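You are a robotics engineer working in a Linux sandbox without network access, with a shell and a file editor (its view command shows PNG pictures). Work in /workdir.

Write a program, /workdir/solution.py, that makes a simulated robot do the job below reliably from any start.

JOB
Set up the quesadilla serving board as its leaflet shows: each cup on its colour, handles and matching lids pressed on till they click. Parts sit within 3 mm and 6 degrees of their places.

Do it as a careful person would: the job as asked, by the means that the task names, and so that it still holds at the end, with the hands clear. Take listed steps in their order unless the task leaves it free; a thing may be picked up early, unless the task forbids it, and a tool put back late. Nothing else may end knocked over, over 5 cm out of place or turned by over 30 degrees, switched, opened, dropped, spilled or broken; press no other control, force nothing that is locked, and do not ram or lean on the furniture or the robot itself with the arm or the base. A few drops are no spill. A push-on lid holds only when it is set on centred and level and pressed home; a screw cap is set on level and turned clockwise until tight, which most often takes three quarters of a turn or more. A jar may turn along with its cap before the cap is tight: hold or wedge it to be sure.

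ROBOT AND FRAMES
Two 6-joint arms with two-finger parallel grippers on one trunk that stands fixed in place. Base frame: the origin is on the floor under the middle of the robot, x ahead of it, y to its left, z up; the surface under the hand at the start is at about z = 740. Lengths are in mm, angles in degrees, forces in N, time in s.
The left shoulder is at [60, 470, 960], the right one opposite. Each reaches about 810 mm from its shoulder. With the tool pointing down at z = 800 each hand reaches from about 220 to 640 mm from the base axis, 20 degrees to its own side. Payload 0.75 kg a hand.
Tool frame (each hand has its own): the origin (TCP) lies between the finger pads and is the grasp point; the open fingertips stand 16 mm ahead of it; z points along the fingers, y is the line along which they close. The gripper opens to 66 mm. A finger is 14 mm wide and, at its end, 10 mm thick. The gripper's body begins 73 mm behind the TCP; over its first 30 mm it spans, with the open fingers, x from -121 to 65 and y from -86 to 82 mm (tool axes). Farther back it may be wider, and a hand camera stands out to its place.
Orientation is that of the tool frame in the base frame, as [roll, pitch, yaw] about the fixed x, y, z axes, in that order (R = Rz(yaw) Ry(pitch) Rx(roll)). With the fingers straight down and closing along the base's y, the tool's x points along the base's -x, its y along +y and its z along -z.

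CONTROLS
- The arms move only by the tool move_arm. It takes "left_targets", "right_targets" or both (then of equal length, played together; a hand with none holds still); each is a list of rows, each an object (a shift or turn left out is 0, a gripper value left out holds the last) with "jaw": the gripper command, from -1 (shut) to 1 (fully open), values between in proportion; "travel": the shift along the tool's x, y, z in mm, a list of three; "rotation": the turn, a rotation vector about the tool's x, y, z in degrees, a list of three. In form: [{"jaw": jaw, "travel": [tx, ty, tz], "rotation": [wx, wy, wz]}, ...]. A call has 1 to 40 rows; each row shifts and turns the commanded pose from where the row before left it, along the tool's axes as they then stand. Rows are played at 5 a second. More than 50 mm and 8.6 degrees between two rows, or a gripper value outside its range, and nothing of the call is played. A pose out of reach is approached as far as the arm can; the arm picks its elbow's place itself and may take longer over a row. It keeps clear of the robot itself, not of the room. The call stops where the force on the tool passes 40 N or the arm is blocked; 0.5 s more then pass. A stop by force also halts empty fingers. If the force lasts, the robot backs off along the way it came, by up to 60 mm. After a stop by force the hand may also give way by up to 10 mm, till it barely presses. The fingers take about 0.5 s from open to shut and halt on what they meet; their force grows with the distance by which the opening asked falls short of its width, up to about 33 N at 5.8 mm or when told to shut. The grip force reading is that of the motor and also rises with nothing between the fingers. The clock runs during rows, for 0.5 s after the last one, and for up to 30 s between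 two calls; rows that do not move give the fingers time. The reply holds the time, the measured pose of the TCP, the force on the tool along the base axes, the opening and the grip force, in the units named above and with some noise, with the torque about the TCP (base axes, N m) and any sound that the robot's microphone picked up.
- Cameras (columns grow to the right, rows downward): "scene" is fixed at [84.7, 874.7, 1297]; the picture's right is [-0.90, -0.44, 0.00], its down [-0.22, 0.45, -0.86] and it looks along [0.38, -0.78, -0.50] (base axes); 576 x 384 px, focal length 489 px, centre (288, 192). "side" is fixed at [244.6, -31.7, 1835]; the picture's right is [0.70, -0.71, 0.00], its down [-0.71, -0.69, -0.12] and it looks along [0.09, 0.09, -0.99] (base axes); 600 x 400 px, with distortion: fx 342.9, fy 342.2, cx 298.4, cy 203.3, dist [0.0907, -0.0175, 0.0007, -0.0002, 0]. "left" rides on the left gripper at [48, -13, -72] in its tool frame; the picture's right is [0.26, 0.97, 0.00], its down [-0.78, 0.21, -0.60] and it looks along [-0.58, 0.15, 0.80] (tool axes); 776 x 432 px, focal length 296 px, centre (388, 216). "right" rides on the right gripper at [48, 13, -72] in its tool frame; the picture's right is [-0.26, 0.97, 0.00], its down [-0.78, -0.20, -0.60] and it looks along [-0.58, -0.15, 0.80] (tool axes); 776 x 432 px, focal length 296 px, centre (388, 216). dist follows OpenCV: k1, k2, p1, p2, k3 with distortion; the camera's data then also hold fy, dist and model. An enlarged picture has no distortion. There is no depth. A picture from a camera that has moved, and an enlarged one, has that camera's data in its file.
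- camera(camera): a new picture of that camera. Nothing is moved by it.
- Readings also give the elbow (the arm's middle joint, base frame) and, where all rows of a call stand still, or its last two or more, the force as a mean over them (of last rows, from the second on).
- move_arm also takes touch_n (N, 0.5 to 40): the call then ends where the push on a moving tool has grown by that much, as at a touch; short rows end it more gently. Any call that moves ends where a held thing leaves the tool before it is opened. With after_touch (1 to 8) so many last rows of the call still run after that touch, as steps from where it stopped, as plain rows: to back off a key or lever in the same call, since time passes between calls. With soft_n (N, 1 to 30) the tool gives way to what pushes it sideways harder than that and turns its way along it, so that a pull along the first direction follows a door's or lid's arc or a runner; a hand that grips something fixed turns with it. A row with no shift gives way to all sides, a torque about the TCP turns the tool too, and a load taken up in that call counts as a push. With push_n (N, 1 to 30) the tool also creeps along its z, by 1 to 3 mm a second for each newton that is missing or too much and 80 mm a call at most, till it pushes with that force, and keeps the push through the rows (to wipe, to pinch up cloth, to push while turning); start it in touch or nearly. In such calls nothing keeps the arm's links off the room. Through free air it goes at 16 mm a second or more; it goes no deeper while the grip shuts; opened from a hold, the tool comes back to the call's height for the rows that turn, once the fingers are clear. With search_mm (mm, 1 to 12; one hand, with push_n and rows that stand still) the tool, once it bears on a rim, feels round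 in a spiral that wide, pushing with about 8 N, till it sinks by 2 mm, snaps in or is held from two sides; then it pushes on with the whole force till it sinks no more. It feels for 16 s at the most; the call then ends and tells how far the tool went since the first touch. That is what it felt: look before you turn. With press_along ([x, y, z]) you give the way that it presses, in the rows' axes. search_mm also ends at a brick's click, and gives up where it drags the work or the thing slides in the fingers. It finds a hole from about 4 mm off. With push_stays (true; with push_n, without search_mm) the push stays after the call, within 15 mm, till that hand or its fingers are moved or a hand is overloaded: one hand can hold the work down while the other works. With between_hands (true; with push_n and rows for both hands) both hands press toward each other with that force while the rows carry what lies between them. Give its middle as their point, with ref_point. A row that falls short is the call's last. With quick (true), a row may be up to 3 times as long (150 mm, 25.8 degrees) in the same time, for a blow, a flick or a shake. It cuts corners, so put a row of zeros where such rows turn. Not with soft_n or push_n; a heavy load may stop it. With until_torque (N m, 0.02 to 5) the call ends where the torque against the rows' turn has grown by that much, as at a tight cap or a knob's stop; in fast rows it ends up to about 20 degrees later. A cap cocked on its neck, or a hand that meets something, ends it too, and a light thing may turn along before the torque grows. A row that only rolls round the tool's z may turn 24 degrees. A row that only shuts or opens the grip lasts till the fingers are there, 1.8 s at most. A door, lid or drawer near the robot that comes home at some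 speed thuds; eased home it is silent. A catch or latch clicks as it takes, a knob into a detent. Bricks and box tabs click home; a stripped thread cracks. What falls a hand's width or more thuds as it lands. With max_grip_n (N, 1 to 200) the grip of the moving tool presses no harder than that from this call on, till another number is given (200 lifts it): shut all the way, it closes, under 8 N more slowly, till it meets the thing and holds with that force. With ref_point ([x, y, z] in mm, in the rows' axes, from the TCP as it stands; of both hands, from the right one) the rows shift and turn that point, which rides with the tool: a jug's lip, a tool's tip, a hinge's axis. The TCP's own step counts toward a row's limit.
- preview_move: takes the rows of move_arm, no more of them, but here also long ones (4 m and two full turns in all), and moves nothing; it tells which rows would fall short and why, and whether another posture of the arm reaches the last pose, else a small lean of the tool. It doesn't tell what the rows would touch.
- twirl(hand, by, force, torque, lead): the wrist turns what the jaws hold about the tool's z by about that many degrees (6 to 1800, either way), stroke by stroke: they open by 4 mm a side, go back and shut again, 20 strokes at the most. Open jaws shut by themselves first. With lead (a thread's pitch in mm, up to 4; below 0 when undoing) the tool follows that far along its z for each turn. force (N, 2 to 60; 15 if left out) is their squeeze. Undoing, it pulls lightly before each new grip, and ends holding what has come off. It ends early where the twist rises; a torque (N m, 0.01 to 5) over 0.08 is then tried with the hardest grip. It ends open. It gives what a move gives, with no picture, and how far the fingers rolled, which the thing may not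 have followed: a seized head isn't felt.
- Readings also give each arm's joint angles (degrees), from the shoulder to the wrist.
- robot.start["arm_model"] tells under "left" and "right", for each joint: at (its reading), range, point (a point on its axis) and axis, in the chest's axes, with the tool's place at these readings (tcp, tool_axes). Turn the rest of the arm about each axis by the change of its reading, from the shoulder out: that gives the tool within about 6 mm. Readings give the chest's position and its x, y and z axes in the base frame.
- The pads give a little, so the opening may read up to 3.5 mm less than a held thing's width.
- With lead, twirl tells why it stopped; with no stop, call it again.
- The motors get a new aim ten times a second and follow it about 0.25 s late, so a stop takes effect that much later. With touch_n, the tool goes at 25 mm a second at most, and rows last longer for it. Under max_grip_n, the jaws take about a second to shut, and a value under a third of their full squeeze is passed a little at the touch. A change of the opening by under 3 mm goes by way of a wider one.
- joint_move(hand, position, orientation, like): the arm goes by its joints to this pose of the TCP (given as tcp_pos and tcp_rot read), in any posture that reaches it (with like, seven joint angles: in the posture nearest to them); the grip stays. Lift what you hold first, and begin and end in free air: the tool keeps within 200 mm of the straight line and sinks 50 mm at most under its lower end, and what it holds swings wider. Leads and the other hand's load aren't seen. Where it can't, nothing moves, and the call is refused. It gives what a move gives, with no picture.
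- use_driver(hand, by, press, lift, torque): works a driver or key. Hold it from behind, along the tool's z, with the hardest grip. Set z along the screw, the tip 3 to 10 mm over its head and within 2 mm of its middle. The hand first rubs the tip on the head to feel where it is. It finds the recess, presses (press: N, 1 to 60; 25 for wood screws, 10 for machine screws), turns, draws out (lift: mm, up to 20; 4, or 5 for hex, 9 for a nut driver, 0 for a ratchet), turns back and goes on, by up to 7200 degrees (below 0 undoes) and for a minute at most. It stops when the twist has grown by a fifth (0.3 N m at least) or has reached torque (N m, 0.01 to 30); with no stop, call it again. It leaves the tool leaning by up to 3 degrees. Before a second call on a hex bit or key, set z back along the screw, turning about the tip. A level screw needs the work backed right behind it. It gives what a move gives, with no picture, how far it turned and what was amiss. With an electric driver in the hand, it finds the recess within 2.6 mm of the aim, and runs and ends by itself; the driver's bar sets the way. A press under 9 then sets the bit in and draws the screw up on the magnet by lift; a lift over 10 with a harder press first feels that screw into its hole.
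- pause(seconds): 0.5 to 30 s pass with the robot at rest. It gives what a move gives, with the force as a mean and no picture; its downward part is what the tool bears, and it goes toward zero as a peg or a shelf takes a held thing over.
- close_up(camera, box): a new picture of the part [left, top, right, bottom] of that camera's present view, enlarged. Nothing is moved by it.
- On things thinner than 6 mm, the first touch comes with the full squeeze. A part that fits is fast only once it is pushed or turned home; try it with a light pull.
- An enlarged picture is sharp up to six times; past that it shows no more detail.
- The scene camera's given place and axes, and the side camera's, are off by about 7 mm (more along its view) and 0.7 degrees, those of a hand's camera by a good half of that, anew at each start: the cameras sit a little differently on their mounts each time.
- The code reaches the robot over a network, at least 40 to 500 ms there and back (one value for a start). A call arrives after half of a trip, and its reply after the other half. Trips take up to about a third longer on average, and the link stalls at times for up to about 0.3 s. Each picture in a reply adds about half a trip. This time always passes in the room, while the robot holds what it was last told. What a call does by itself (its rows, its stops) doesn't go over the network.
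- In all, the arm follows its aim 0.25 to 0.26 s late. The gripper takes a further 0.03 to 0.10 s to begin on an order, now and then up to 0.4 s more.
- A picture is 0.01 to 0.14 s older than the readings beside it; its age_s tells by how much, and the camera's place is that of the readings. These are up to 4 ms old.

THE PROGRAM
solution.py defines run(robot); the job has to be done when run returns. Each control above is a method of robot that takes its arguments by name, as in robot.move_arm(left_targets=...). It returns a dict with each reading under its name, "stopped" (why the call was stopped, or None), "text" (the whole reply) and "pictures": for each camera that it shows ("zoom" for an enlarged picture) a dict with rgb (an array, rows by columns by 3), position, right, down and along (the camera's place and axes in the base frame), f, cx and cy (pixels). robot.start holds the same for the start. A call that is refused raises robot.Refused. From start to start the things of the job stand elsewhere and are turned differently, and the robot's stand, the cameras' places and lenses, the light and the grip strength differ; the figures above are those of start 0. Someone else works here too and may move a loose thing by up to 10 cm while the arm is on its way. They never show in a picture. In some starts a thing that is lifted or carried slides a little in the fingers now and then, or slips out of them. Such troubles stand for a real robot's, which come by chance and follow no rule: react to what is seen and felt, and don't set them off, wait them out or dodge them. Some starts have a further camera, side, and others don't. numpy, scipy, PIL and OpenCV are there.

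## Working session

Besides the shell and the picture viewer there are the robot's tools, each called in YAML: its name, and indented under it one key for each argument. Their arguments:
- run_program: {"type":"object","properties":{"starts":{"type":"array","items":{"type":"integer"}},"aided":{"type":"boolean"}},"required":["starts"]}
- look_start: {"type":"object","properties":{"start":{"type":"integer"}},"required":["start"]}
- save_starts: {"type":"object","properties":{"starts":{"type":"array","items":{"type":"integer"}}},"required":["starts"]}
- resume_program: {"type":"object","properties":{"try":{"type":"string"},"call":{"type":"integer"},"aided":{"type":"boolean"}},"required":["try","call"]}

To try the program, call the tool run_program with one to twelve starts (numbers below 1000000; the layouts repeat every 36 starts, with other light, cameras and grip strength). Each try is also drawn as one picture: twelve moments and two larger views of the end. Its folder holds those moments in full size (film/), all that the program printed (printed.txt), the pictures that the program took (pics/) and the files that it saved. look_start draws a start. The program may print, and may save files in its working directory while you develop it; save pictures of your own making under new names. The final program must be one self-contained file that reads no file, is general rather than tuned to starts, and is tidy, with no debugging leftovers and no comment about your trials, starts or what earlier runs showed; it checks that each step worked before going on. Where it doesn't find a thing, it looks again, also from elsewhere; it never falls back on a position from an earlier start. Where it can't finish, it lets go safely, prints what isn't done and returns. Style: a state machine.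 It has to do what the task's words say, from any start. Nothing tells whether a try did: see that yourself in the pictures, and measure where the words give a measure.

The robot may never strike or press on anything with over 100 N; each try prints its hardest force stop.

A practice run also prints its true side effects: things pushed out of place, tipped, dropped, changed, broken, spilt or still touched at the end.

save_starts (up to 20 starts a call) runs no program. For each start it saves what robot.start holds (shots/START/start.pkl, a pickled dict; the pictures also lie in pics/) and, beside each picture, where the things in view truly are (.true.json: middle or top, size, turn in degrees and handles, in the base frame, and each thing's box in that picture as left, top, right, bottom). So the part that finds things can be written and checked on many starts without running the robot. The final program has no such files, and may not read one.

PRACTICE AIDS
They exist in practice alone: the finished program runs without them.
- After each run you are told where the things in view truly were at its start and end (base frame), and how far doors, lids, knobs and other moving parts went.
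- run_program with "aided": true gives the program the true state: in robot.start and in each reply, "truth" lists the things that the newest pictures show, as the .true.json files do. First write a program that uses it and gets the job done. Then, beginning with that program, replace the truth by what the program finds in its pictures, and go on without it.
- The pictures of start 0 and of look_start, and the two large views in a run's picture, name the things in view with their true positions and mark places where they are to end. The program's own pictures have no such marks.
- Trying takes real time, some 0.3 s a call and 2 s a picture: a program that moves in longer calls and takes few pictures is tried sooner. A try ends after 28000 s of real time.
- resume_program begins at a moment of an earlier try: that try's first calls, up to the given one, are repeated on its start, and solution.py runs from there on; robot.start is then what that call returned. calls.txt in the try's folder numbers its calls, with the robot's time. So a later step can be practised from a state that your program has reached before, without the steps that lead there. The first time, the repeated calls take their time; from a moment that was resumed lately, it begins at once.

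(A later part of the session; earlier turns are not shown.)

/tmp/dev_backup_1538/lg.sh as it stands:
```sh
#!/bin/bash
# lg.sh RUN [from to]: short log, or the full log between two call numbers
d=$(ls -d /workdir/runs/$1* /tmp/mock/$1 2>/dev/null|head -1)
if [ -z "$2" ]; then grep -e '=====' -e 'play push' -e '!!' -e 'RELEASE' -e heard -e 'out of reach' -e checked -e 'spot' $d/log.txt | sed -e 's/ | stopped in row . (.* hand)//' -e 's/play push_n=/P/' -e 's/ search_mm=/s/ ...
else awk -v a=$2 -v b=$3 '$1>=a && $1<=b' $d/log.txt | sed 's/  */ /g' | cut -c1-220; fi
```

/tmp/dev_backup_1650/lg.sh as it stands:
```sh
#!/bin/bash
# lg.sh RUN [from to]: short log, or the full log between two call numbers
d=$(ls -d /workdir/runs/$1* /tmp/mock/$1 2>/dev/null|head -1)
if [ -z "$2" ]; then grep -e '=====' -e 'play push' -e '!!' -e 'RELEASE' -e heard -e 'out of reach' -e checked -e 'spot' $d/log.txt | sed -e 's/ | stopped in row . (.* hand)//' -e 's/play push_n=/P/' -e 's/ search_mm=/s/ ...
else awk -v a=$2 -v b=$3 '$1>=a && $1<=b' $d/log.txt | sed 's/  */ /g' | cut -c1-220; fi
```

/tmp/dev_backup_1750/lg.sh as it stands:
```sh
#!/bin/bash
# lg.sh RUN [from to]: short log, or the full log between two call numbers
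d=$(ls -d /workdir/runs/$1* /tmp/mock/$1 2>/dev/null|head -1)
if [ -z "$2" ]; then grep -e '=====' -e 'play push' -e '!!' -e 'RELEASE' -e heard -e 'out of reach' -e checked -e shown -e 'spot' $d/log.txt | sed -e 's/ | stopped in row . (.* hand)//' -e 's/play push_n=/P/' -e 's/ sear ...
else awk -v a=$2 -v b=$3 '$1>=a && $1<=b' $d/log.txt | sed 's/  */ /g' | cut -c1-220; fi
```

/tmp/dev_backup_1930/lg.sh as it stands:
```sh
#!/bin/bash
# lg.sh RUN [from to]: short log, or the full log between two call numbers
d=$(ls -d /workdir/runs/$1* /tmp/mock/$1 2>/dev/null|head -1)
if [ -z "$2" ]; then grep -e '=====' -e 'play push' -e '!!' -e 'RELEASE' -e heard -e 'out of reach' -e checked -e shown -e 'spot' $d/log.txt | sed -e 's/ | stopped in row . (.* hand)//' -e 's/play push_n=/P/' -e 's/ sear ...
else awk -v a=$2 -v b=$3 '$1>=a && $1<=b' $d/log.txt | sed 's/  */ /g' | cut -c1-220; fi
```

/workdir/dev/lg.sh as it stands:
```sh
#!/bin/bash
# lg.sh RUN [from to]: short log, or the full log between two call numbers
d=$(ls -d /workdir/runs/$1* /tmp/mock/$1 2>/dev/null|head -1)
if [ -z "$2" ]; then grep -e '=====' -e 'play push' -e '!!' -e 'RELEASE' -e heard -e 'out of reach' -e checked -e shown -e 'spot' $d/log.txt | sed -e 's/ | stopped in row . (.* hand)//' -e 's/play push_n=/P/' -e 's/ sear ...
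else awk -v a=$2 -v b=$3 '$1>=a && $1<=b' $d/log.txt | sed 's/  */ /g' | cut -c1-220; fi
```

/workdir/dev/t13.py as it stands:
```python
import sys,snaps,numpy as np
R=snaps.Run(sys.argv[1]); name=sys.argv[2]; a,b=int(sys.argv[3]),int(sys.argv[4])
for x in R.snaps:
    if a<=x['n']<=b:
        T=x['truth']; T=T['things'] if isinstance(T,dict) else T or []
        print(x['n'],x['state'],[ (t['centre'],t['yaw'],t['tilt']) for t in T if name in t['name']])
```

View /tmp/m.png

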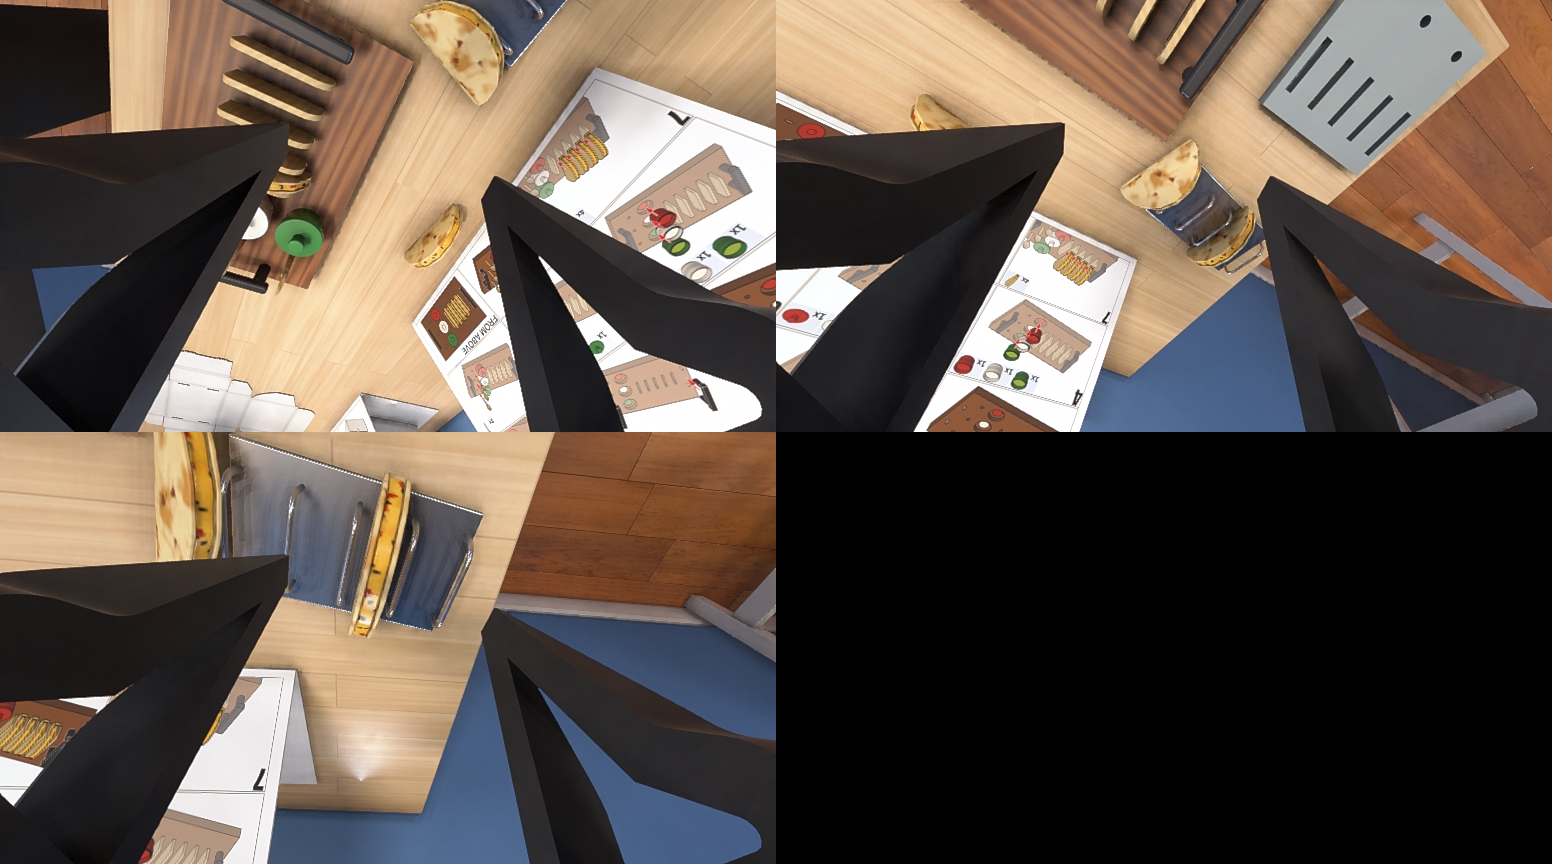

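```bash
cd /workdir/dev; bash lg.sh 022_start39 | awk '$1>575 && $1<720'; python t13.py /workdir/runs/022_start39 quesad 585 700 | cut -c1-160|head -24;  bash lg.sh 022_start38 | awk '$1>440' | grep -v 'checked.*ok'
```

```text
577 checked spoon [ 0.0 -0.2 -0.3 -0.0 0.4 0.5] ok TRUE [ 1.0 0.0 -2.3] yaw 1 tilt 0
577 ===== quesadilla from [568.1 -40.5 739.9] to [-10.5 0.0] right cost 6.2 lean 32 open 25
598 shown quesadilla [ 2.3 -0.2 -0.7 -0.2 -0.2 -0.2]
602 !! ALIGN: the quesadilla seems to have moved in the fingers
612 shown quesadilla [ 0.2 0.0 0.0 0.0 -0.1 0.0]
616 !! ALIGN: the quesadilla seems to have moved in the fingers
626 shown quesadilla [-0.3 0.0 -0.1 0.0 -0.2 0.0]
630 !! ALIGN: the quesadilla seems to have moved in the fingers
640 shown quesadilla [ 0.0 -0.0 -0.0 -0.0 -0.2 0.0]
646 !! ALIGN: the quesadilla seems to have moved in the fingers
658 shown quesadilla [ 0.1 -0.0 -0.0 0.0 0.5 0.0]
664 !! ALIGN: the quesadilla seems to have moved in the fingers
676 shown quesadilla [ 0.0 -0.0 -0.1 0.0 -0.2 0.0]
682 !! ALIGN: the quesadilla seems to have moved in the fingers
694 shown quesadilla [-0.1 0.0 0.1 0.0 -0.0 -0.0]
705 -- RELEASE height 1.4 off [ 0.5 -0.2]
713 checked quesadilla [-0.1 -0.0 -0.4 -0.0 0.0 0.0] ok TRUE [-1.0 0.5 0.1] yaw 0 tilt 0
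713 ===== quesadilla from [514.1 172.8 741.5] to [-39.5 0.0] left cost 5.2 lean 16 open 25
593 SHOW [([426.0, -89.0, 890.0], -90.0, 0), ([663.0, 225.0, 766.0], -140.0, 0), ([515.0, 173.0, 770.0], -95.0, 0), ([587.0, 60.0, 766.0], -62.0, 0)]
597 SHOW [([425.0, -90.0, 892.0], -90.0, 0), ([663.0, 225.0, 766.0], -140.0, 0), ([515.0, 173.0, 770.0], -95.0, 0), ([587.0, 60.0, 766.0], -62.0, 0)]
602 ALIGN [([394.0, -69.0, 869.0], -90.0, 1), ([663.0, 225.0, 766.0], -140.0, 0), ([515.0, 173.0, 770.0], -95.0, 0), ([587.0, 60.0, 766.0], -62.0, 0)]
607 SHOW [([421.0, -89.0, 893.0], -90.0, 1), ([663.0, 225.0, 766.0], -140.0, 0), ([515.0, 173.0, 770.0], -95.0, 0), ([587.0, 60.0, 766.0], -62.0, 0)]
611 SHOW [([421.0, -88.0, 895.0], -90.0, 1), ([663.0, 225.0, 766.0], -140.0, 0), ([515.0, 173.0, 770.0], -95.0, 0), ([587.0, 60.0, 766.0], -62.0, 0)]
616 ALIGN [([394.0, -68.0, 869.0], -90.0, 1), ([663.0, 225.0, 766.0], -140.0, 0), ([515.0, 173.0, 770.0], -95.0, 0), ([587.0, 60.0, 766.0], -62.0, 0)]
621 SHOW [([420.0, -90.0, 890.0], -90.0, 1), ([663.0, 225.0, 766.0], -140.0, 0), ([515.0, 173.0, 770.0], -95.0, 0), ([587.0, 60.0, 766.0], -62.0, 0)]
625 SHOW [([421.0, -89.0, 893.0], -90.0, 1), ([663.0, 225.0, 766.0], -140.0, 0), ([515.0, 173.0, 770.0], -95.0, 0), ([587.0, 60.0, 766.0], -62.0, 0)]
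630 ALIGN [([393.0, -69.0, 869.0], -90.0, 1), ([663.0, 225.0, 766.0], -140.0, 0), ([515.0, 173.0, 770.0], -95.0, 0), ([587.0, 60.0, 766.0], -62.0, 0)]
635 SHOW [([419.0, -90.0, 889.0], -90.0, 1), ([663.0, 225.0, 766.0], -140.0, 0), ([515.0, 173.0, 770.0], -95.0, 0), ([587.0, 60.0, 766.0], -62.0, 0)]
639 SHOW [([421.0, -88.0, 893.0], -90.0, 1), ([663.0, 225.0, 766.0], -140.0, 0), ([515.0, 173.0, 770.0], -95.0, 0), ([587.0, 60.0, 766.0], -62.0, 0)]
644 ALIGN [([393.0, -68.0, 868.0], -90.0, 1), ([663.0, 225.0, 766.0], -140.0, 0), ([515.0, 173.0, 770.0], -95.0, 0), ([587.0, 60.0, 766.0], -62.0, 0)]
646 ALIGN [([393.0, -69.0, 836.0], -90.0, 1), ([663.0, 225.0, 766.0], -140.0, 0), ([515.0, 173.0, 770.0], -95.0, 0), ([587.0, 60.0, 766.0], -62.0, 0)]
653 SHOW [([420.0, -89.0, 889.0], -89.0, 1), ([663.0, 225.0, 766.0], -140.0, 0), ([515.0, 173.0, 770.0], -95.0, 0), ([587.0, 60.0, 766.0], -62.0, 0)]
657 SHOW [([421.0, -88.0, 892.0], -89.0, 1), ([663.0, 225.0, 766.0], -140.0, 0), ([515.0, 173.0, 770.0], -95.0, 0), ([587.0, 60.0, 766.0], -62.0, 0)]
662 ALIGN [([392.0, -68.0, 870.0], -90.0, 1), ([663.0, 225.0, 766.0], -140.0, 0), ([515.0, 173.0, 770.0], -95.0, 0), ([587.0, 60.0, 766.0], -62.0, 0)]
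664 ALIGN [([395.0, -71.0, 836.0], -90.0, 1), ([663.0, 225.0, 766.0], -140.0, 0), ([515.0, 173.0, 770.0], -95.0, 0), ([587.0, 60.0, 766.0], -62.0, 0)]
671 SHOW [([419.0, -90.0, 888.0], -89.0, 1), ([663.0, 225.0, 766.0], -140.0, 0), ([515.0, 173.0, 770.0], -95.0, 0), ([587.0, 60.0, 766.0], -62.0, 0)]
675 SHOW [([420.0, -88.0, 892.0], -89.0, 1), ([663.0, 225.0, 766.0], -140.0, 0), ([515.0, 173.0, 770.0], -95.0, 0), ([587.0, 60.0, 766.0], -62.0, 0)]
680 ALIGN [([393.0, -70.0, 870.0], -90.0, 1), ([663.0, 225.0, 766.0], -140.0, 0), ([515.0, 173.0, 770.0], -95.0, 0), ([587.0, 60.0, 766.0], -62.0, 0)]
682 ALIGN [([393.0, -68.0, 836.0], -89.0, 1), ([663.0, 225.0, 766.0], -140.0, 0), ([515.0, 173.0, 770.0], -95.0, 0), ([587.0, 60.0, 766.0], -62.0, 0)]
689 SHOW [([420.0, -90.0, 889.0], -90.0, 1), ([663.0, 225.0, 766.0], -140.0, 0), ([515.0, 173.0, 770.0], -95.0, 0), ([587.0, 60.0, 766.0], -62.0, 0)]
693 SHOW [([421.0, -89.0, 892.0], -90.0, 1), ([663.0, 225.0, 766.0], -140.0, 0), ([515.0, 173.0, 770.0], -95.0, 0), ([587.0, 60.0, 766.0], -62.0, 0)]
698 ALIGN [([392.0, -71.0, 867.0], -90.0, 1), ([663.0, 225.0, 766.0], -140.0, 0), ([515.0, 173.0, 770.0], -95.0, 0), ([587.0, 60.0, 766.0], -62.0, 0)]
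443 P14s3.0 [ 446.2 -140.6 813.3] op 16.3 F [-1.6 -1.8 6.0] went [1.1, 1.1, -0.6] | heard: snap: sank
443 -- RELEASE height 0.8 off [2.0 1.0]
448 ===== spoon from [314.1 138.6 743.4] to [105.0 63.0] right cost 3.1 lean 32 open 31
459 !! GRASP: the hand does not get to the spoon
463 ===== spoon from [315.3 138.7 743.8] to [105.0 63.0] right cost 3.1 lean 32 open 31
488 P3 [ 443.3 -196.1 819.5] op 6.5 F [6.6 2.6 6.6] 
489 P7s3.5 [ 440.4 -187.9 817.0] op 6.8 F [-3.7 -0.3 8.5] went [-3.0, 8.4, -2.6]
491 !! INSERT: the spoon does not go down into its place
503 shown spoon [ 2.6 -0.5 3.1 -0.3 -4.2 0.0]
518 P3 [ 445.2 -195.3 816.7] op 6.9 F [ 0.1 -1.1 6.9] 
519 P7s4.0 [ 441.0 -194.6 797.6] op 6.9 F [-2.3 -1.4 1.3] went [-4.1, 0.9, -19.1]: sank
520 -- RELEASE height -5.0 off [-0.0 1.2]
535 ===== spoon from [307.6 188.4 743.9] to [105.0 0.0] right cost 7.0 lean 48 open 31
558 P3 [ 381.3 -199.9 822.1] op 6.7 F [ 3.7 -0.7 5.2] 
559 P7s3.0 [ 378.2 -196.6 803.4] op 6.5 F [-1.3 -0.1 1.0] went [-3.1, 3.0, -18.7]: sank
560 -- RELEASE height -5.2 off [-0.8 5.2]
574 checked spoon [-0.2 -0.1 0.1 -0.9 -4.7 1.4] NOT OK TRUE [-2.9 0.4 -2.3] yaw 1 tilt 6
574 ===== spoon from [ 379.4 -198.5 750.3] to [105.0 0.0] right cost 0.0 lean 0 open 31
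592 P3 [ 380.1 -194.8 804.7] op 6.5 F [ 0.3 -1.0 7.4] 
592 -- RELEASE height 0.8 off [1.3 0.4]
611 ===== spoon from [297.7 234.4 743.8] to [ 50.0 -80.0] RELAY left cost 0.0 lean 0 open 31
635 P3 [312.1 131.2 813.0] op 6.5 F [ 1.6 -2.1 3.7] 
636 P7s3.0 [311.4 130.7 796.5] op 6.5 F [-1.8 0.9 3.7] went [-0.8, -0.5, -16.3]: sank
637 -- RELEASE height -1.5 off [ 0.8 -2.4]
641 ===== spoon from [309.8 136.9 743.9] to [105.0 -63.0] right cost 3.2 lean 32 open 31
665 P3 [ 317.4 -199.5 810.1] op 6.8 F [-3.8 -5.2 4.5] 
666 P7s3.0 [ 317.3 -198.4 800.7] op 6.4 F [-6.2 -2.8 5.7] went [-0.3, 0.4, -3.1]
668 -- RELEASE height -4.4 off [0.9 2.1]
683 checked spoon [-0.2 0.3 -0.2 -1.1 -4.6 0.5] NOT OK TRUE [-3.1 1.4 -2.3] yaw -1 tilt 6
683 ===== spoon from [ 316.5 -200.1 749.9] to [105.0 -63.0] right cost 0.0 lean 0 open 31
701 P3 [ 318.0 -193.7 820.9] op 6.5 F [-2.4 -2.3 6.3] 
702 P7s3.5 [ 315.3 -192.9 802.6] op 6.6 F [-0.7 -1.1 5.3] went [-2.8, 0.7, -18.3]: sank
703 -- RELEASE height -2.4 off [0.1 3.1]
717 checked spoon [-0.1 0.3 -0.0 -1.1 -4.3 1.0] NOT OK TRUE [-3.1 0.4 -2.3] yaw 0 tilt 5
717 ===== spoon from [ 316.7 -200.4 750.2] to [105.0 -63.0] right cost 0.9 lean 16 open 31
736 P3 [ 318.3 -194.8 822.4] op 6.4 F [ 1.2 -0.3 4.5] 
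737 P7s4.0 [ 313.9 -196.1 804.2] op 6.4 F [0.0 0.4 4.2] went [-4.7, -1.6, -17.9]: sank
738 !! INSERT: the spoon seems to have moved in the fingers
750 shown spoon [ 2.2 0.2 0.4 -0.4 -1.8 -0.1]
763 P3 [ 319.7 -196.5 820.8] op 6.3 F [-1.7 -0.8 4.3] 
764 P7s4.5 [ 314.7 -196.5 801.4] op 6.3 F [ 1.5 -1.0 2.1] went [-5.3, -0.5, -19.5]: sank
765 -- RELEASE height -3.4 off [-0.0 1.9]
779 ===== quesadilla from [492.9 163.8 741.2] to [-85.0 -72.0] RELAY left cost 0.0 lean 0 open 25
799 shown quesadilla [-1.1 -0.1 -0.9 -0.3 0.4 0.3]
808 -- RELEASE height 1.8 off [-0.1 1.0]
816 checked quesadilla [ 1.5 0.1 -0.2 0.1 -0.0 0.2] - TRUE [-0.5 0.9 0.1] yaw -90 tilt 0
816 ===== quesadilla from [302.0 -9.3 764.1] to [-10.5 0.0] right cost 2.2 lean 0 open 25
836 shown quesadilla [ 1.3 -0.5 0.8 -0.4 -0.5 -0.1]
847 -- RELEASE height 0.3 off [-0.2 0.1]
855 ===== quesadilla from [583.3 220.3 741.7] to [-39.5 0.0] left cost 6.0 lean 16 open 25
875 shown quesadilla [ -1.5 0.0 1.0 0.2 -10.1 0.3]
891 -- RELEASE height 1.0 off [-0.4 -0.9]
899 checked quesadilla [ 5.5 0.1 -0.2 0.2 -0.0 -0.2] - TRUE [ 5.3 -1.6 0.1] yaw -1 tilt 0
899 ===== quesadilla from [379.6 4.1 763.6] to [-39.5 0.0] right cost 5.0 lean 0 open 25
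920 shown quesadilla [ 0.2 -0.4 1.0 -0.3 -0.5 -0.1]
932 -- RELEASE height 0.8 off [-0.2 -0.3]
940 ===== quesadilla from [578.7 119.7 741.0] to [-68.5 0.0] left cost 5.2 lean 16 open 25
960 shown quesadilla [ -2.1 -0.0 0.8 0.2 -10.1 0.3]
972 P3 [384.5 -26.3 818.3] op 13.4 F [-2.0 0.9 4.5] 
973 P6s3.0 [383.6 -30.6 814.3] op 13.3 F [ 5.0 -7.9 6.9] went [-1.1, -4.6, -4.1]: sank
973 !! INSERT: the quesadilla does not go down into its place
985 shown quesadilla [ 6.2 -0.1 0.7 0.1 0.1 0.0]
1000 -- RELEASE height 0.6 off [0.7 0.3]
1008 checked quesadilla [ 1.2 2.0 -0.2 0.0 0.0 0.5] NOT OK TRUE [1.4 1.5 0.1] yaw 0 tilt 0
1008 ===== quesadilla from [376.2 -22.9 763.5] to [-68.5 0.0] right cost 4.5 lean 0 open 20
1029 shown quesadilla [ 0.6 -0.4 -3.7 -0.2 -0.7 -0.1]
1040 -- RELEASE height 1.0 off [0.3 0.2]
1048 ===== quesadilla from [524.9 -12.1 740.0] to [-97.5 0.0] right cost 7.2 lean 32 open 25
1066 shown quesadilla [-0.9 -0.1 0.8 0.3 0.4 0.3]
1080 -- RELEASE height 0.1 off [-0.1 0.7]
1097 !! 1097 calls 1640
```

```bash
cd /workdir/dev; cat p1_geom.py | sed -n 1,456p
```

```text
import collections
import enum
import functools
import itertools
import re

import cv2
import numpy as np
from scipy.optimize import least_squares
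from scipy.spatial import ConvexHull
from scipy.spatial.transform import Rotation

# ---------------------------------------------------------------- geometry (mm, degrees)

RAD = np.pi / 180
GRAIN = 0.75
UP = np.array([0.0, 0.0, 1.0])
DOWN = np.diag([-1.0, 1.0, -1.0])


def rot(vector):
    return Rotation.from_rotvec(np.asarray(vector, float) * RAD).as_matrix()


def rotvec(R):
    return Rotation.from_matrix(R[..., :3, :3]).as_rotvec() / RAD


def turn(axis, angle):
    """The 4x4 turn about coordinate axis 0, 1 or 2."""
    T, c, s = np.eye(4), np.cos(angle * RAD), np.sin(angle * RAD)
    i, j = (axis + 1) % 3, (axis + 2) % 3
    T[i, i], T[i, j], T[j, i], T[j, j] = c, -s, s, c
    return T


def pose(R=None, p=(0, 0, 0)):
    T = np.eye(4)
    if R is not None:
        T[:3, :3] = R
    T[:3, 3] = p
    return T


def shift(x=0.0, y=0.0, z=0.0):
    return pose(None, (x, y, z))


def flat(x, y, z, yaw=0.0):
    return shift(x, y, z) @ turn(2, yaw)


def inv(T):
    return pose(T[:3, :3].T, -T[:3, :3].T @ T[:3, 3])


def apply(T, points):
    return np.asarray(points, float) @ T[:3, :3].T + T[:3, 3]


def nudge(T, d):
    """T shifted by d[:3] and turned by d[3:], both in its own axes."""
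    return T @ pose(rot(d[3:]), d[:3])


def offset(A, B):
    """The nudge that takes A to B."""
    D = inv(A) @ B
    return np.r_[D[:3, 3], rotvec(D)]


def yaw_of(T):
    return np.arctan2(T[1, 0], T[0, 0]) / RAD


def lean_of(T):
    return np.arccos(np.clip(T[2, 2], -1, 1)) / RAD


def norm(v):
    return float(np.linalg.norm(v))


def apart(A, B):
    return norm((A - B)[:2, 3])


def unit(v):
    return v / (np.linalg.norm(v, axis=-1, keepdims=True) + 1e-12)


# ---------------------------------------------------------------- arm kinematics

HANDS = ("left", "right")
SIDE, OTHER = {"left": 1, "right": -1}, {"left": "right", "right": "left"}
SHOULDER = {hand: np.array([60.0, 470.0 * SIDE[hand], 960.0]) for hand in HANDS}
UPPER_ARM, FOREARM, HAND_LENGTH = 305.85, 300.0, 199.7
REACH = 597.0


def forward(hand, q):
    T = pose(None, SHOULDER[hand]) @ turn(2, q[0]) @ turn(1, q[1]) @ shift(UPPER_ARM)
    T = T @ turn(1, q[2]) @ shift(FOREARM) @ turn(0, q[3]) @ turn(1, q[4]) @ turn(0, q[5])
    return T @ shift(HAND_LENGTH) @ turn(1, 90)


def wrist(hand, T):
    """The wrist's centre, seen from the shoulder."""
    return T[..., :3, 3] - HAND_LENGTH * T[..., :3, 2] - SHOULDER[hand]


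def inverse(hand, T):
    w = wrist(hand, T)
    cos = np.clip((w @ w - UPPER_ARM ** 2 - FOREARM ** 2) / (2 * UPPER_ARM * FOREARM), -1, 1)
    elbow = np.arccos(cos)
    pitch = -np.arctan2(w[2], norm(w[:2])) - np.arctan2(FOREARM * np.sin(elbow), UPPER_ARM + FOREARM * cos)
    q = np.array([np.arctan2(w[1], w[0]), pitch, elbow]) / RAD
    M = (turn(2, q[0]) @ turn(1, q[1] + q[2])).T @ pose(T[:3, :3]) @ turn(1, -90)
    rest = [np.arctan2(M[1, 0], -M[2, 0]), np.arccos(np.clip(M[0, 0], -1, 1)), np.arctan2(M[0, 1], M[0, 2])]
    return np.r_[q, np.array(rest) / RAD]


def nominal_mount(hand):
    """The hand camera's frame (right, down, along) in the tool frame, before calibration."""
    s = SIDE[hand]
    U, _, V = np.linalg.svd([[0.256 * s, -0.7757, -0.5768], [0.9667, 0.2054 * s, 0.1528 * s], [0, -0.5966, 0.8024]])
    return pose(U @ V, (48.2, -12.8 * s, -72.6))


# ---------------------------------------------------------------- shapes

class Solid:
    """A convex piece: its corners, its planes, and samples along its edges."""

    def __init__(self, points, step=2.0, drawn=True):
        points = np.asarray(points, float)
        hull = ConvexHull(points)
        self.corners = points[hull.vertices]
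        self.planes = np.unique(hull.equations.round(4), axis=0)
        self.centre = (self.corners.min(0) + self.corners.max(0)) / 2
        self.radius = np.linalg.norm(self.corners - self.centre, axis=1).max()
        rows = []
        for i, facet in enumerate(hull.simplices if drawn else []):
            for k, j in enumerate(hull.neighbors[i]):
                n1, n2 = hull.equations[i, :3], hull.equations[j, :3]
                if j > i and n1 @ n2 < 0.9995:
                    a, b = points[np.delete(facet, k)]
                    count = max(1, round(norm(b - a) / step))
                    rows += [np.r_[a + (b - a) * (m + 0.5) / count, unit(b - a), n1, n2, norm(b - a) / count / step]
                             for m in range(count)]
        self.edges = np.array(rows).reshape(-1, 13)
        self.struts = points[np.vstack([hull.simplices[:, :2], hull.simplices[:, 1:], hull.simplices[:, ::2]])]

    def depth(self, points):
        """How far each point lies outside (negative: inside), by the nearest plane."""
        return (points @ self.planes[:, :3].T + self.planes[:, 3]).max(1)

    def hides(self, eye, points, margin):
        """Which points are hidden from the eye by this piece, grown by the margin."""
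        rays = points - eye
        along = np.clip(rays @ (self.centre - eye) / (rays * rays).sum(1), 0, 1)
        near = np.linalg.norm(eye + along[:, None] * rays - self.centre, axis=1) < self.radius + margin + 1
        if near.any():
            start = self.planes[:, :3] @ eye + self.planes[:, 3] - margin
            slope = rays[near] @ self.planes[:, :3].T
            t = -start / np.where(np.abs(slope) < 1e-9, 1e-9, slope)
            enter = np.where(slope < 0, t, 0).max(1)
            near[near] = enter < np.where(slope >= 0, t, 1).min(1).clip(None, 1)
        return near


def box(x0, x1, y0, y1, z0, z1):
    return np.array([(x, y, z) for x in (x0, x1) for y in (y0, y1) for z in (z0, z1)], float)


def ring(radius, count):
    a = np.arange(count) * 2 * np.pi / count
    return np.c_[radius * np.cos(a), radius * np.sin(a), 0 * a]


def lathe(profile, sides=32, x=0.0, y=0.0):
    a = np.arange(sides) * 2 * np.pi / sides
    grow = 2 / (1 + np.cos(np.pi / sides))
    return np.vstack([np.c_[x + r * grow * np.cos(a), y + r * grow * np.sin(a), z + 0 * a] for r, z in profile])


def slab(outline, thickness):
    """An outline in the x-z plane, thickened along y."""
    return np.array([(x, y, z) for x, z in outline for y in (-thickness / 2, thickness / 2)], float)


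def loop(points, step, contrast=(0, 0, 0), weight=1.0, trim=0.0):
    """Marks along a closed outline on a level face: place, tangent, inward way, contrast, weight."""
    points, rows = np.asarray(points, float), []
    for a, b in zip(points, np.roll(points, -1, 0)):
        length, t = norm(b - a), unit(b - a)
        count = max(1, round((length - 2 * trim) / step))
        rows += [np.r_[a + t * (trim + (length - 2 * trim) * (m + 0.5) / count), t, np.cross(UP, t), contrast, weight]
                 for m in range(count)]
    return np.array(rows)


def circle(x, y, z, r, step, contrast=(0, 0, 0), weight=1.0):
    sides = max(8, round(2 * np.pi * r / step))
    a = np.arange(sides) * 2 * np.pi / sides
    r = r / np.cos(np.pi / sides)
    return loop(np.c_[x + r * np.cos(a), y + r * np.sin(a), z + 0 * a], 1e3, contrast, weight)


class Shape:
    """Convex pieces with drawn marks on them. The contrast of an edge is the way in which the
    colour features change when going inward across it; all zero if that isn't known."""

    def __init__(self, solids, marks=(), contrast=(0, 0, 0), crease=0.5):
        self.solids, self.contrasts, self.crease = solids, np.broadcast_to(contrast, (len(solids), 3)), crease
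        self.marks = np.vstack(marks) if len(marks) else np.zeros((0, 13))
        self.corners = np.vstack([s.corners for s in solids])

    def skin(self):
        """Points on the surface, about 3 mm apart along the edges."""
        points = np.vstack([np.linspace(a, b, 2 + int(norm(b - a) / 3)) for s in self.solids for a, b in s.struts])
        return points[np.unique(np.floor(points / 3), axis=0, return_index=True)[1]]

    def hides(self, eye, points, margin):
        hidden = np.zeros(len(points), bool)
        for solid in self.solids:
            hidden |= solid.hides(eye, points, margin)
        return hidden

    def seen_marks(self, eye):
        marks = self.marks[self.marks[:, 2] < eye[2]]
        return marks[~self.hides(eye, marks[:, :3], -0.3)]

    def outline(self, eye):
        """All edge samples that can be seen from the eye, in the form of marks."""
        found = [self.seen_marks(eye)]
        for solid, contrast in zip(self.solids, self.contrasts):
            E = solid.edges
            front1, front2 = (((eye - E[:, :3]) * E[:, k:k + 3]).sum(1) > 0 for k in (6, 9))
            rim = front1 != front2
            keep = rim | (front1 & front2 & ((E[:, 6:9] * E[:, 9:12]).sum(1) < 0.6) & (self.crease > 0))
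            E, rim = E[keep], rim[keep]
            seen, backed = np.ones(len(E), bool), np.zeros(len(E), bool)
            beyond = E[:, :3] + 100 * unit(E[:, :3] - eye)
            for other in self.solids:
                if other is not solid and len(E):
                    seen &= ~other.hides(eye, E[:, :3], 0.2)
                    backed |= other.hides(eye, beyond, 0.0)
            free = rim & ~backed
            marks = np.c_[E[:, :6], -(E[:, 6:9] + E[:, 9:12]), free[:, None] * contrast,
                          E[:, 12] * np.where(free, 1.0, self.crease)]
            found.append(marks[seen & (marks[:, 12] > 0)])
        return np.vstack(found)


def moved(shape, A, B):
    """How far a shape's corners move, at the most, from one pose to another."""
    return np.linalg.norm(apply(A, shape.corners) - apply(B, shape.corners), axis=1).max()


class Group:
    """Shapes that stand fixed to each other, each with its pose in the group's frame. The first counts most."""

    def __init__(self, members):
        self.members = members
        self.corners = np.vstack([apply(T, shape.corners) for shape, T in members])

    def outline(self, eye):
        found = []
        for i, (shape, T) in enumerate(self.members):
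            marks = shape.outline(apply(inv(T), eye))
            marks = np.c_[apply(T, marks[:, :3]), marks[:, 3:6] @ T[:3, :3].T, marks[:, 6:9] @ T[:3, :3].T, marks[:, 9:]]
            found.append(np.c_[marks[:, :12], marks[:, 12] * (0.4 if i else 1), np.full(len(marks), i)])
        marks = np.vstack(found)
        for i, (shape, T) in enumerate(self.members):
            back = inv(T)
            marks = marks[~shape.hides(apply(back, eye), apply(back, marks[:, :3]), 0.3) | (marks[:, 13] == i)]
        return marks[:, :13]


# ---------------------------------------------------------------- pictures and model fitting

def camera_frame(picture):
    U, _, V = np.linalg.svd(np.array([picture["right"], picture["down"], picture["along"]]).T)
    return pose(U @ V, picture["position"])


class View:
    """A picture with its camera frame and its colour features (brightness, redness, yellowness)."""

    def __init__(self, picture, frame, blockers=()):
        self.frame, self.blockers = frame, list(blockers)
        self.f, self.centre = picture["f"], np.array([picture["cx"], picture["cy"]]) - 0.5
        rgb = picture["rgb"].astype(np.float32)
        self.size = np.array(rgb.shape[1::-1])
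        rgb /= max(np.percentile(rgb[::4, ::4].mean(2), 88), 8.0)
        log = np.log(rgb + 0.06)
        light = 2 * np.sqrt(rgb @ np.float32([0.3, 0.59, 0.11]) + 0.01)
        self.features = np.dstack([light, 0.7 * (log[..., 0] - log[..., 1]), 0.7 * (log[..., 1] - log[..., 2])])
        self.classes = {}

    @property
    def eye(self):
        return self.frame[:3, 3]

    @functools.lru_cache(maxsize=10)
    def smooth(self, sigma):
        return cv2.GaussianBlur(self.features, (0, 0), sigma)

    def free(self):
        """The pixels that no blocker covers."""
        mask = np.ones(self.size[::-1], np.uint8)
        for shape, T in self.blockers:
            for solid in shape.solids:
                corners = apply(T, solid.corners)
                if ((corners - self.eye) @ self.frame[:3, 2]).max() > 0:
                    hull = cv2.convexHull(self.project(corners).clip(-3e4, 3e4).astype(np.int32))
                    cv2.fillConvexPoly(mask, hull, 0)
        return cv2.erode(mask, np.ones((7, 7)))

    def project(self, points):
        X = apply(inv(self.frame), points)
        return self.centre + self.f * X[..., :2] / np.maximum(X[..., 2:], 1.0)

    def cast(self, pixels, z):
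        """Where the rays through the pixels meet the level plane at height z."""
        pixels = np.asarray(pixels, float)
        rays = np.c_[(pixels - self.centre) / self.f, np.ones(len(pixels))] @ self.frame[:3, :3].T
        return self.eye + rays * ((z - self.eye[2]) / np.minimum(rays[:, 2], -1e-3))[:, None]

    def sees(self, points, blockers=(), margin=1.5):
        uv = self.project(points)
        seen = ((uv > 3) & (uv < self.size - 4)).all(1) & ((points - self.eye) @ self.frame[:3, 2] > 15)
        for shape, T in self.blockers + list(blockers):
            if seen.any():
                back = inv(T)
                seen[seen] = ~shape.hides(apply(back, self.eye), apply(back, points[seen]), margin)
        return seen

    def sample(self, pixels, sigma=0.6):
        return cv2.remap(self.smooth(round(sigma * 5) / 5), np.atleast_3d(pixels).astype(np.float32), None, cv2.INTER_LINEAR,
                         borderMode=cv2.BORDER_REPLICATE)


class Edges:
    """The edges that a shape at a pose should show in a view, and how they move when it is nudged.
    They are measured in grains: pixels, or more than that where a pixel is finer than the shapes are true."""

    def __init__(self, view, shape, T, blockers):
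        marks = shape.outline(apply(inv(T), view.eye))
        self.total = marks[:, 12].sum()
        marks = marks[view.sees(apply(T, marks[:, :3]), blockers)]
        self.view, self.marks, self.contrast = view, marks, marks[:, 9:12]
        M = inv(view.frame) @ T
        X, R = apply(M, marks[:, :3]), M[:3, :3]
        self.uv = view.centre + view.f * X[:, :2] / X[:, 2:]
        tangent = marks[:, 3:6] @ R.T
        tangent = tangent[:, :2] - X[:, :2] / X[:, 2:] * tangent[:, 2:]
        self.weight = marks[:, 12] * np.clip(1.5 * np.linalg.norm(tangent, axis=1), 0, 1)
        self.tangent = unit(tangent)
        normal = self.tangent[:, ::-1] * (1, -1)
        slope = np.c_[normal, -(normal * X[:, :2]).sum(1) / X[:, 2]] * (view.f / X[:, 2:]) @ R
        inward = np.where((slope * marks[:, 6:9]).sum(1) < 0, -1.0, 1.0)[:, None]
        grain = np.clip(GRAIN * view.f / X[:, 2:], 1, 2.4)
        self.normal, slope = normal * inward * grain, slope * inward / grain
        self.tangent, self.blur = self.tangent * grain, 0.6 * np.median(grain) if len(X) else 0.6
        self.jacobian = np.c_[slope, np.cross(marks[:, :3], slope) * RAD]

    def responses(self, half, step):
        """Edge strength along each sample's normal, at 2 * half + 1 places."""
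        k = np.arange(-half - 1, half + 2) * step
        line = self.uv[:, None] + k[None, :, None] * self.normal[:, None]
        along = 1.3 * step * self.tangent[:, None]
        values = sum(self.view.sample(line + s * along, self.blur * step) for s in (-1, 0, 1)) / 3
        change = (values[:, 2:] - values[:, :-2]) / 2
        strength = np.linalg.norm(change, axis=2)
        signed = (change * self.contrast[:, None]).sum(2)
        known = self.contrast.any(1)[:, None]
        inside = ((line > 0) & (line < self.view.size - 1)).all(2)[:, 1:-1]
        return np.where(known, np.sqrt(np.clip(signed, 0, None) * strength), strength) * inside


class Fit:
    """A fitted pose with its support (share of the seen edges found) and its information matrix."""

    def __init__(self, T, support=0.0, seen=0.0, share=0.0, information=None):
        self.T, self.support, self.seen, self.share = T, support, seen, share
        self.information = np.zeros((6, 6)) if information is None else information


def search(edges, spread, start, rng):
    """The best nudge (in standard deviations) over whole response profiles, by cross-entropy search."""
    moves = np.hstack([e.jacobian.T for e in edges]).T @ spread
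    step = float(np.clip(np.percentile(np.linalg.norm(moves, axis=1), 80) / 8, 1.0, 6.0))
    half = 30
    table = np.vstack([e.responses(half, step) for e in edges])
    table = table / (table + 0.04)
    table = (table - table.mean(1, keepdims=True)) * np.concatenate([e.weight for e in edges])[:, None]
    table[:, [0, -1]] = 0
    pick = rng.permutation(len(table))[:350]
    table, moves = table[pick].astype(np.float32), (moves[pick] / step).astype(np.float32)
    rows = np.arange(len(table)) * table.shape[1]
    scale = np.abs(table).max(1).sum() + 1e-6

    def score(z):
        index = np.clip(z.astype(np.float32) @ moves.T + (half + 0.5), 0, 2 * half).astype(np.int32)
        return table.ravel()[index + rows].sum(1) / scale - 0.006 * ((z + start) ** 2).sum(1)

    n = spread.shape[1]
    z = np.vstack([np.zeros(n), rng.normal(size=(4000, n)) * rng.choice([0.4, 0.9, 1.4], (4000, 1)) - start])
    for width in (0.35, 0.2, 0.12, 0.07, 0.04):
        elite = z[np.argsort(-score(z))[:24]]
        z = np.vstack([elite, np.repeat(elite, 30, 0) + rng.normal(size=(720, n)) * width])
    return z[np.argmax(score(z))], step


def track(views, shape, T, sigma, blockers=(), coarse=True):
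    """Fits a shape to one or more views. sigma holds the prior's standard deviations of a nudge
    of T, or is a matrix whose columns are such nudges."""
    sigma = np.asarray(sigma, float)
    spread = np.diag(sigma)[:, sigma > 0] if sigma.ndim == 1 else sigma
    z, rng, step = np.zeros(spread.shape[1]), np.random.default_rng(0), 1.0

    def edges_now():
        found = [Edges(view, shape, nudge(T, spread @ z), blockers) for view in views]
        return [e for e in found if len(e.uv)]

    for narrow in (1.0, 0.35) if coarse else ():
        edges = edges_now()
        if sum(len(e.uv) for e in edges) < 8:
            return Fit(T)
        dz, step = search(edges, spread * narrow, z * (narrow == 1), rng)
        z = z + dz * narrow
    for half, step in ((4, min(max(step, 1.5), 3.0)), (4, 1.0), (3, 1.0)):
        edges = edges_now()
        if sum(len(e.uv) for e in edges) < 8:
            return Fit(T)
        table = np.vstack([e.responses(half, step) for e in edges])
        rows = np.arange(len(table))
        peak = (table * np.exp(-0.5 * (np.arange(-half, half + 1) / half) ** 2))[:, 1:-1].argmax(1) + 1
        a, b, c = table[rows, peak - 1], table[rows, peak], table[rows, peak + 1]
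        found = (peak - half + np.clip((a - c) / (2 * (a - 2 * b + c) - 1e-9), -1, 1)) * step
        weight = np.concatenate([e.weight for e in edges])
        quality = b ** 2 / (b ** 2 + 0.02 ** 2) * (b > 0.9 * np.maximum(a, c))
        J = np.vstack([e.jacobian for e in edges])
        A, dz = J @ spread, 0 * z
        for _ in range(6):
            agree = quality / (1 + ((found - A @ dz) / (0.45 * half * step)) ** 2) ** 2
            w = weight * agree * min(1.0, 60 / weight.sum())
            dz = np.linalg.solve(A.T @ (A * w[:, None]) + np.eye(len(z)), A.T @ (w * found) - z)
        z = z + dz
    seen = sum(e.marks[:, 12].sum() for e in edges)
    return Fit(nudge(T, spread @ z), float(weight @ agree / weight.sum()), float(weight.sum()),
               float(seen / sum(e.total for e in edges)), J.T @ (J * w[:, None]))
```

```bash
cd /workdir/dev; bash lg.sh 022_start38 717 766 | cut -c1-170; python t13.py /workdir/runs/022_start38 spoon 717 770 | cut -c1-160
```

```text
717 fit 252 board sup 0.61 seen 617 share 0.91 d [ 0.5 0.1 0.5 0.0 0.1 -0.0] at [376.7 -94.0 764.5]
717 fit 253 spoon sup 0.88 seen 112 share 0.87 d [-0.1 0.3 -0.0 -1.1 -4.3 1.0] at [ 316.7 -200.4 750.2]
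717 checked spoon [-0.1 0.3 -0.0 -1.1 -4.3 1.0] NOT OK TRUE [-3.1 0.4 -2.3] yaw 0 tilt 5
717 ===== spoon from [ 316.7 -200.4 750.2] to [105.0 -63.0] right cost 0.9 lean 16 open 31
718 move r 7 [ 318.8 -205.8 874.5] err [1.5 0.8 0.5] 0.3 Fz -1.0 op 66.3 
719 fit 254 board sup 0.64 seen 585 share 0.91 d [-0.7 0.0 0.5 0.0 0.1 0.1] at [376.7 -93.3 764.5]
719 fit 255 spoon sup 0.85 seen 75 share 0.84 d [ 0.8 -0.1 -0.0 -0.0 0.0 0.6] at [ 316.8 -200.6 750.3]
720 move r 3 [ 318.1 -199.5 837.3] err [1.4 1.7 1.9] 0.4 Fz 2.8 op 66.3 
721 fit 256 board sup 0.63 seen 549 share 0.86 d [ 0.2 0.1 0.4 0.0 0.1 -0.0] at [376.9 -93.6 764.4]
721 fit 257 spoon sup 0.87 seen 81 share 0.84 d [ 0.6 -0.1 -0.0 -0.0 0.0 0.3] at [ 316.8 -201.4 750.3]
721 -- GRASP
722 move r 4 [ 317.9 -198.2 825.5] err [-0.1 -0.0 -0.2] 0.7 Fz 1.9 op 31.2 
723 move r 4 [ 317.6 -196.6 810.7] err [-0.6 0.5 -0.1] 0.3 Fz 1.8 op 31.2 
724 move r 3 [ 317.6 -196.6 805.7] err [2.1 0.4 2.2] 0.8 Fz 1.7 op 31.2 
725 move r 2 [ 317.6 -196.6 805.7] err [1.1 0.3 0.8] 0.5 Fz 1.6 op 31.2 
726 play max_grip_n=22 [ 318.2 -195.4 806.6] op 6.6 grip 24.8 F [-3.3 -1.5 -0.6] 
727 move r 3 [ 318.2 -195.4 814.6] err [-0.4 -0.0 -2.3] 0.3 Fz -3.7 op 6.4 
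728 move r 5 [ 318.2 -195.4 851.6] err [-3.1 -2.5 -4.6] 0.3 Fz -3.8 op 6.4 
728 -- ALIGN
729 move r 6 [ 316.5 -198.4 899.3] err [-0.8 -1.6 -1.3] 0.5 Fz 2.4 op 6.4 
730 fit 258 spoon sup 0.73 seen 44 share 0.42 d [-0.5 -0.1 0.5 -0.0 0.1 -5.1] at [ 316.1 -200.9 842.3]
730 fit 259 spoon sup 0.74 seen 45 share 0.45 d [-0.5 -0.3 1.0 -0.2 2.6 4.4] at [ 315.9 -200.9 842.7]
730 fit 260 board sup 0.65 seen 310 share 0.49 d [-0.2 0.1 0.5 0.0 0.1 -0.1] at [376.9 -93.3 764.5]
731 move r 9 [ 316.4 -198.5 831.3] err [-0.1 0.3 0.0] 0.5 Fz 2.6 op 6.4 
732 fit 261 spoon sup 0.68 seen 46 share 0.44 d [-0.5 -0.5 0.0 -0.4 0.8 9.2] at [ 316.5 -198.4 775.5]
732 fit 262 spoon sup 0.68 seen 46 share 0.46 d [ 0.0 -0.6 1.5 -0.5 2.2 7.5] at [ 316.4 -199.0 777.0]
732 fit 263 board sup 0.61 seen 212 share 0.35 d [-0.1 0.4 0.0 0.1 0.0 -0.0] at [377.3 -93.2 764.0]
733 move r 2 [ 316.7 -198.1 825.9] err [-0.4 0.1 -0.3] 0.5 Fz 1.8 op 6.4 
733 -- INSERT
734 move r 2 [ 316.7 -198.1 822.9] err [ 0.6 -0.4 0.7] 0.5 Fz 0.4 op 6.4 
735 move r 5 [ 316.7 -198.1 816.4] err [3.3 3.5 5.7] 1.6 Fz 10.3 op 6.4 
736 play push_n=3 [ 318.3 -194.8 822.4] op 6.4 grip 25.2 F [ 1.2 -0.3 4.5] 
737 play push_n=7 search_mm=4.0 [ 313.9 -196.1 804.2] op 6.4 grip 25.2 F [0.0 0.4 4.2] the right went: [-4.7, -1.6, -17.9] | stopped in row 3 (right hand): sank
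738 fit 264 spoon sup 0.57 seen 22 share 0.24 d [ 0.0 0.4 0.4 0.7 -0.5 -9.6] at [ 316.9 -197.6 748.7]
738 fit 265 spoon sup 0.80 seen 24 share 0.22 d [ 5.8 -0.0 -1.2 0.3 -9.6 -5.2] at [ 316.9 -203.4 747.1]
738 !! INSERT: the spoon seems to have moved in the fingers
738 -- RECOVER
740 move r 3 [ 314.0 -196.1 812.2] err [-0.6 0.0 -1.0] 0.2 Fz -4.0 op 6.4 
741 move r 5 [ 314.0 -196.1 844.2] err [-2.7 -0.9 -2.0] 0.7 Fz -3.6 op 6.4 
741 -- SHOW
742 move r 3 [ 311.3 -197.0 904.0] err [-1.4 -1.0 -1.6] 0.5 Fz -3.4 op 6.4 
744 move r 19 [421.6 -90.0 918.9] err [-1.2 0.5 -1.3] 0.2 Fz -1.0 op 6.4 
746 move l 1 [ 338.2 503.9 1032.9] err [0.6 0.8 0.9] 0.2 Fz -2.3 op 65.6 
748 move l 24 [432.4 99.7 967.3] err [-1.2 1.4 1.5] 0.4 Fz 1.0 op 65.6 
750 move l 24 [ 340.0 500.0 1030.0] err [0.1 0.3 1.8] 0.4 Fz -2.4 op 65.6 
750 fingers sup 0.91 seen 128 [-1.3 0.2 2.3 0.1 0.2 0.0]
750 fit 266 spoon sup 0.83 seen 82 share 0.38 d [ 1.9 -0.1 0.3 -0.4 -1.0 7.5] at [417.7 -90.6 862.2]
750 fit 267 spoon sup 0.78 seen 83 share 0.39 d [ 13.8 0.1 2.3 -0.1 -15.9 5.5] at [417.7 -90.7 861.9]
750 fit 268 spoon sup 0.84 seen 84 share 0.39 d [-9.9 -0.3 1.2 -0.2 13.2 6.1] at [417.5 -90.4 862.2]
750 fit 269 spoon sup 0.50 seen 53 share 0.30 d [-7.0 -0.2 9.3 0.2 -0.1 -8.6] at [444.4 -90.2 879.2]
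750 fit 270 spoon sup 0.68 seen 89 share 0.42 d [-23.0 0.1 0.7 -0.2 27.3 -0.8] at [416.8 -90.8 857.6]
750 shown spoon [ 2.2 0.2 0.4 -0.4 -1.8 -0.1]
750 -- ALIGN
751 move r 1 [421.0 -88.3 917.9] err [0.6 1.2 3.3] 0.1 Fz -1.1 op 6.4 
753 move r 19 [ 316.1 -197.7 898.2] err [0.3 0.8 2.0] 0.4 Fz 1.5 op 6.3 
754 fit 271 spoon sup 0.81 seen 47 share 0.46 d [-0.3 -0.1 0.5 -0.3 0.6 9.3] at [ 317.2 -198.1 844.8]
754 fit 272 spoon sup 0.76 seen 50 share 0.52 d [ 0.3 -0.3 1.7 -0.3 2.7 3.1] at [ 317.0 -198.6 846.0]
754 fit 273 board sup 0.64 seen 317 share 0.50 d [ 0.0 -0.5 0.3 0.0 0.0 0.0] at [376.8 -93.2 764.3]
755 move r 9 [ 316.0 -197.5 830.4] err [ 2.2 0.4 -0.2] 0.8 Fz 1.9 op 6.3 
756 fit 274 spoon sup 0.69 seen 48 share 0.45 d [ 0.2 -0.3 0.2 -0.4 0.2 9.5] at [ 319.1 -199.1 775.2]
756 fit 275 spoon sup 0.69 seen 48 share 0.45 d [ 1.0 -0.5 1.7 -0.4 1.0 6.5] at [ 318.9 -199.9 776.6]
756 fit 276 board sup 0.62 seen 212 share 0.35 d [ 0.1 0.6 0.2 0.1 -0.0 -0.0] at [377.4 -93.4 764.2]
757 move r 2 [ 316.7 -197.2 825.0] err [-0.4 -0.1 0.0] 0.5 Fz 2.7 op 6.3 
757 -- INSERT
758 move r 2 [ 316.7 -197.2 822.0] err [-0.9 0.8 0.1] 0.5 Fz 1.4 op 6.3 
759 move r 1 [ 316.7 -197.2 822.0] err [-1.7 0.7 0.1] 0.3 Fz 0.0 op 6.3 
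760 move r 1 [ 316.7 -197.2 822.0] err [-1.4 0.5 -0.3] 0.4 Fz 1.8 op 6.4 
761 move r 1 [ 316.7 -197.2 821.8] err [-0.3 -0.5 0.1] 0.3 Fz 0.8 op 6.4 
762 move r 5 [ 316.7 -197.2 815.5] err [2.7 0.6 5.2] 0.8 Fz 10.9 op 6.3 
763 play push_n=3 [ 319.7 -196.5 820.8] op 6.3 grip 24.6 F [-1.7 -0.8 4.3] 
764 play push_n=7 search_mm=4.5 [ 314.7 -196.5 801.4] op 6.3 grip 24.5 F [ 1.5 -1.0 2.1] the right went: [-5.3, -0.5, -19.5] | stopped in row 3 (right hand): sank
765 fit 277 spoon sup 0.69 seen 29 share 0.27 d [ 0.0 0.0 0.5 -0.3 0.5 6.4] at [ 317.2 -197.9 746.7]
765 fit 278 spoon sup 0.68 seen 28 share 0.27 d [-0.4 -0.0 3.8 -0.1 3.0 3.1] at [ 317.0 -197.5 750.0]
765 fit 279 board sup 0.65 seen 145 share 0.25 d [-0.1 0.1 0.1 0.0 -0.0 0.1] at [377.6 -93.2 764.1]
765 -- RELEASE height -3.4 off [-0.0 1.9]
766 play max_grip_n=200.0 [ 315.0 -196.4 801.4] op 31.6 grip 0.0 F [-0.2 -0.6 0.6] 
766 -- SQUARE
717 CHECK [([322.0, -197.0, 790.0], -88.0, 5), ([384.0, -198.0, 790.0], -89.0, 0), ([447.0, -197.0, 790.0], -88.0, 0)]
719 APPROACH [([322.0, -197.0, 790.0], -88.0, 5), ([384.0, -198.0, 790.0], -89.0, 0), ([447.0, -197.0, 790.0], -88.0, 0)]
721 APPROACH [([322.0, -197.0, 790.0], -88.0, 5), ([384.0, -198.0, 790.0], -89.0, 0), ([447.0, -197.0, 790.0], -88.0, 0)]
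730 ALIGN [([321.0, -200.0, 882.0], -92.0, 0), ([384.0, -198.0, 790.0], -89.0, 0), ([447.0, -197.0, 790.0], -88.0, 0)]
732 ALIGN [([321.0, -199.0, 815.0], -93.0, 2), ([384.0, -198.0, 790.0], -89.0, 0), ([447.0, -197.0, 790.0], -88.0, 0)]
738 INSERT [([319.0, -198.0, 790.0], -88.0, 5), ([384.0, -198.0, 790.0], -89.0, 0), ([447.0, -197.0, 790.0], -88.0, 0)]
745 SHOW [([423.0, -90.0, 903.0], 174.0, 2), ([384.0, -198.0, 790.0], -89.0, 0), ([447.0, -197.0, 790.0], -88.0, 0)]
749 SHOW [([424.0, -89.0, 903.0], 174.0, 2), ([384.0, -198.0, 790.0], -89.0, 0), ([447.0, -197.0, 790.0], -88.0, 0)]
754 ALIGN [([322.0, -199.0, 885.0], -94.0, 2), ([384.0, -198.0, 790.0], -89.0, 0), ([447.0, -197.0, 790.0], -88.0, 0)]
756 ALIGN [([323.0, -200.0, 815.0], -94.0, 2), ([384.0, -198.0, 790.0], -89.0, 0), ([447.0, -197.0, 790.0], -88.0, 0)]
765 INSERT [([320.0, -199.0, 790.0], -93.0, 3), ([384.0, -198.0, 790.0], -89.0, 0), ([447.0, -197.0, 790.0], -88.0, 0)]
```

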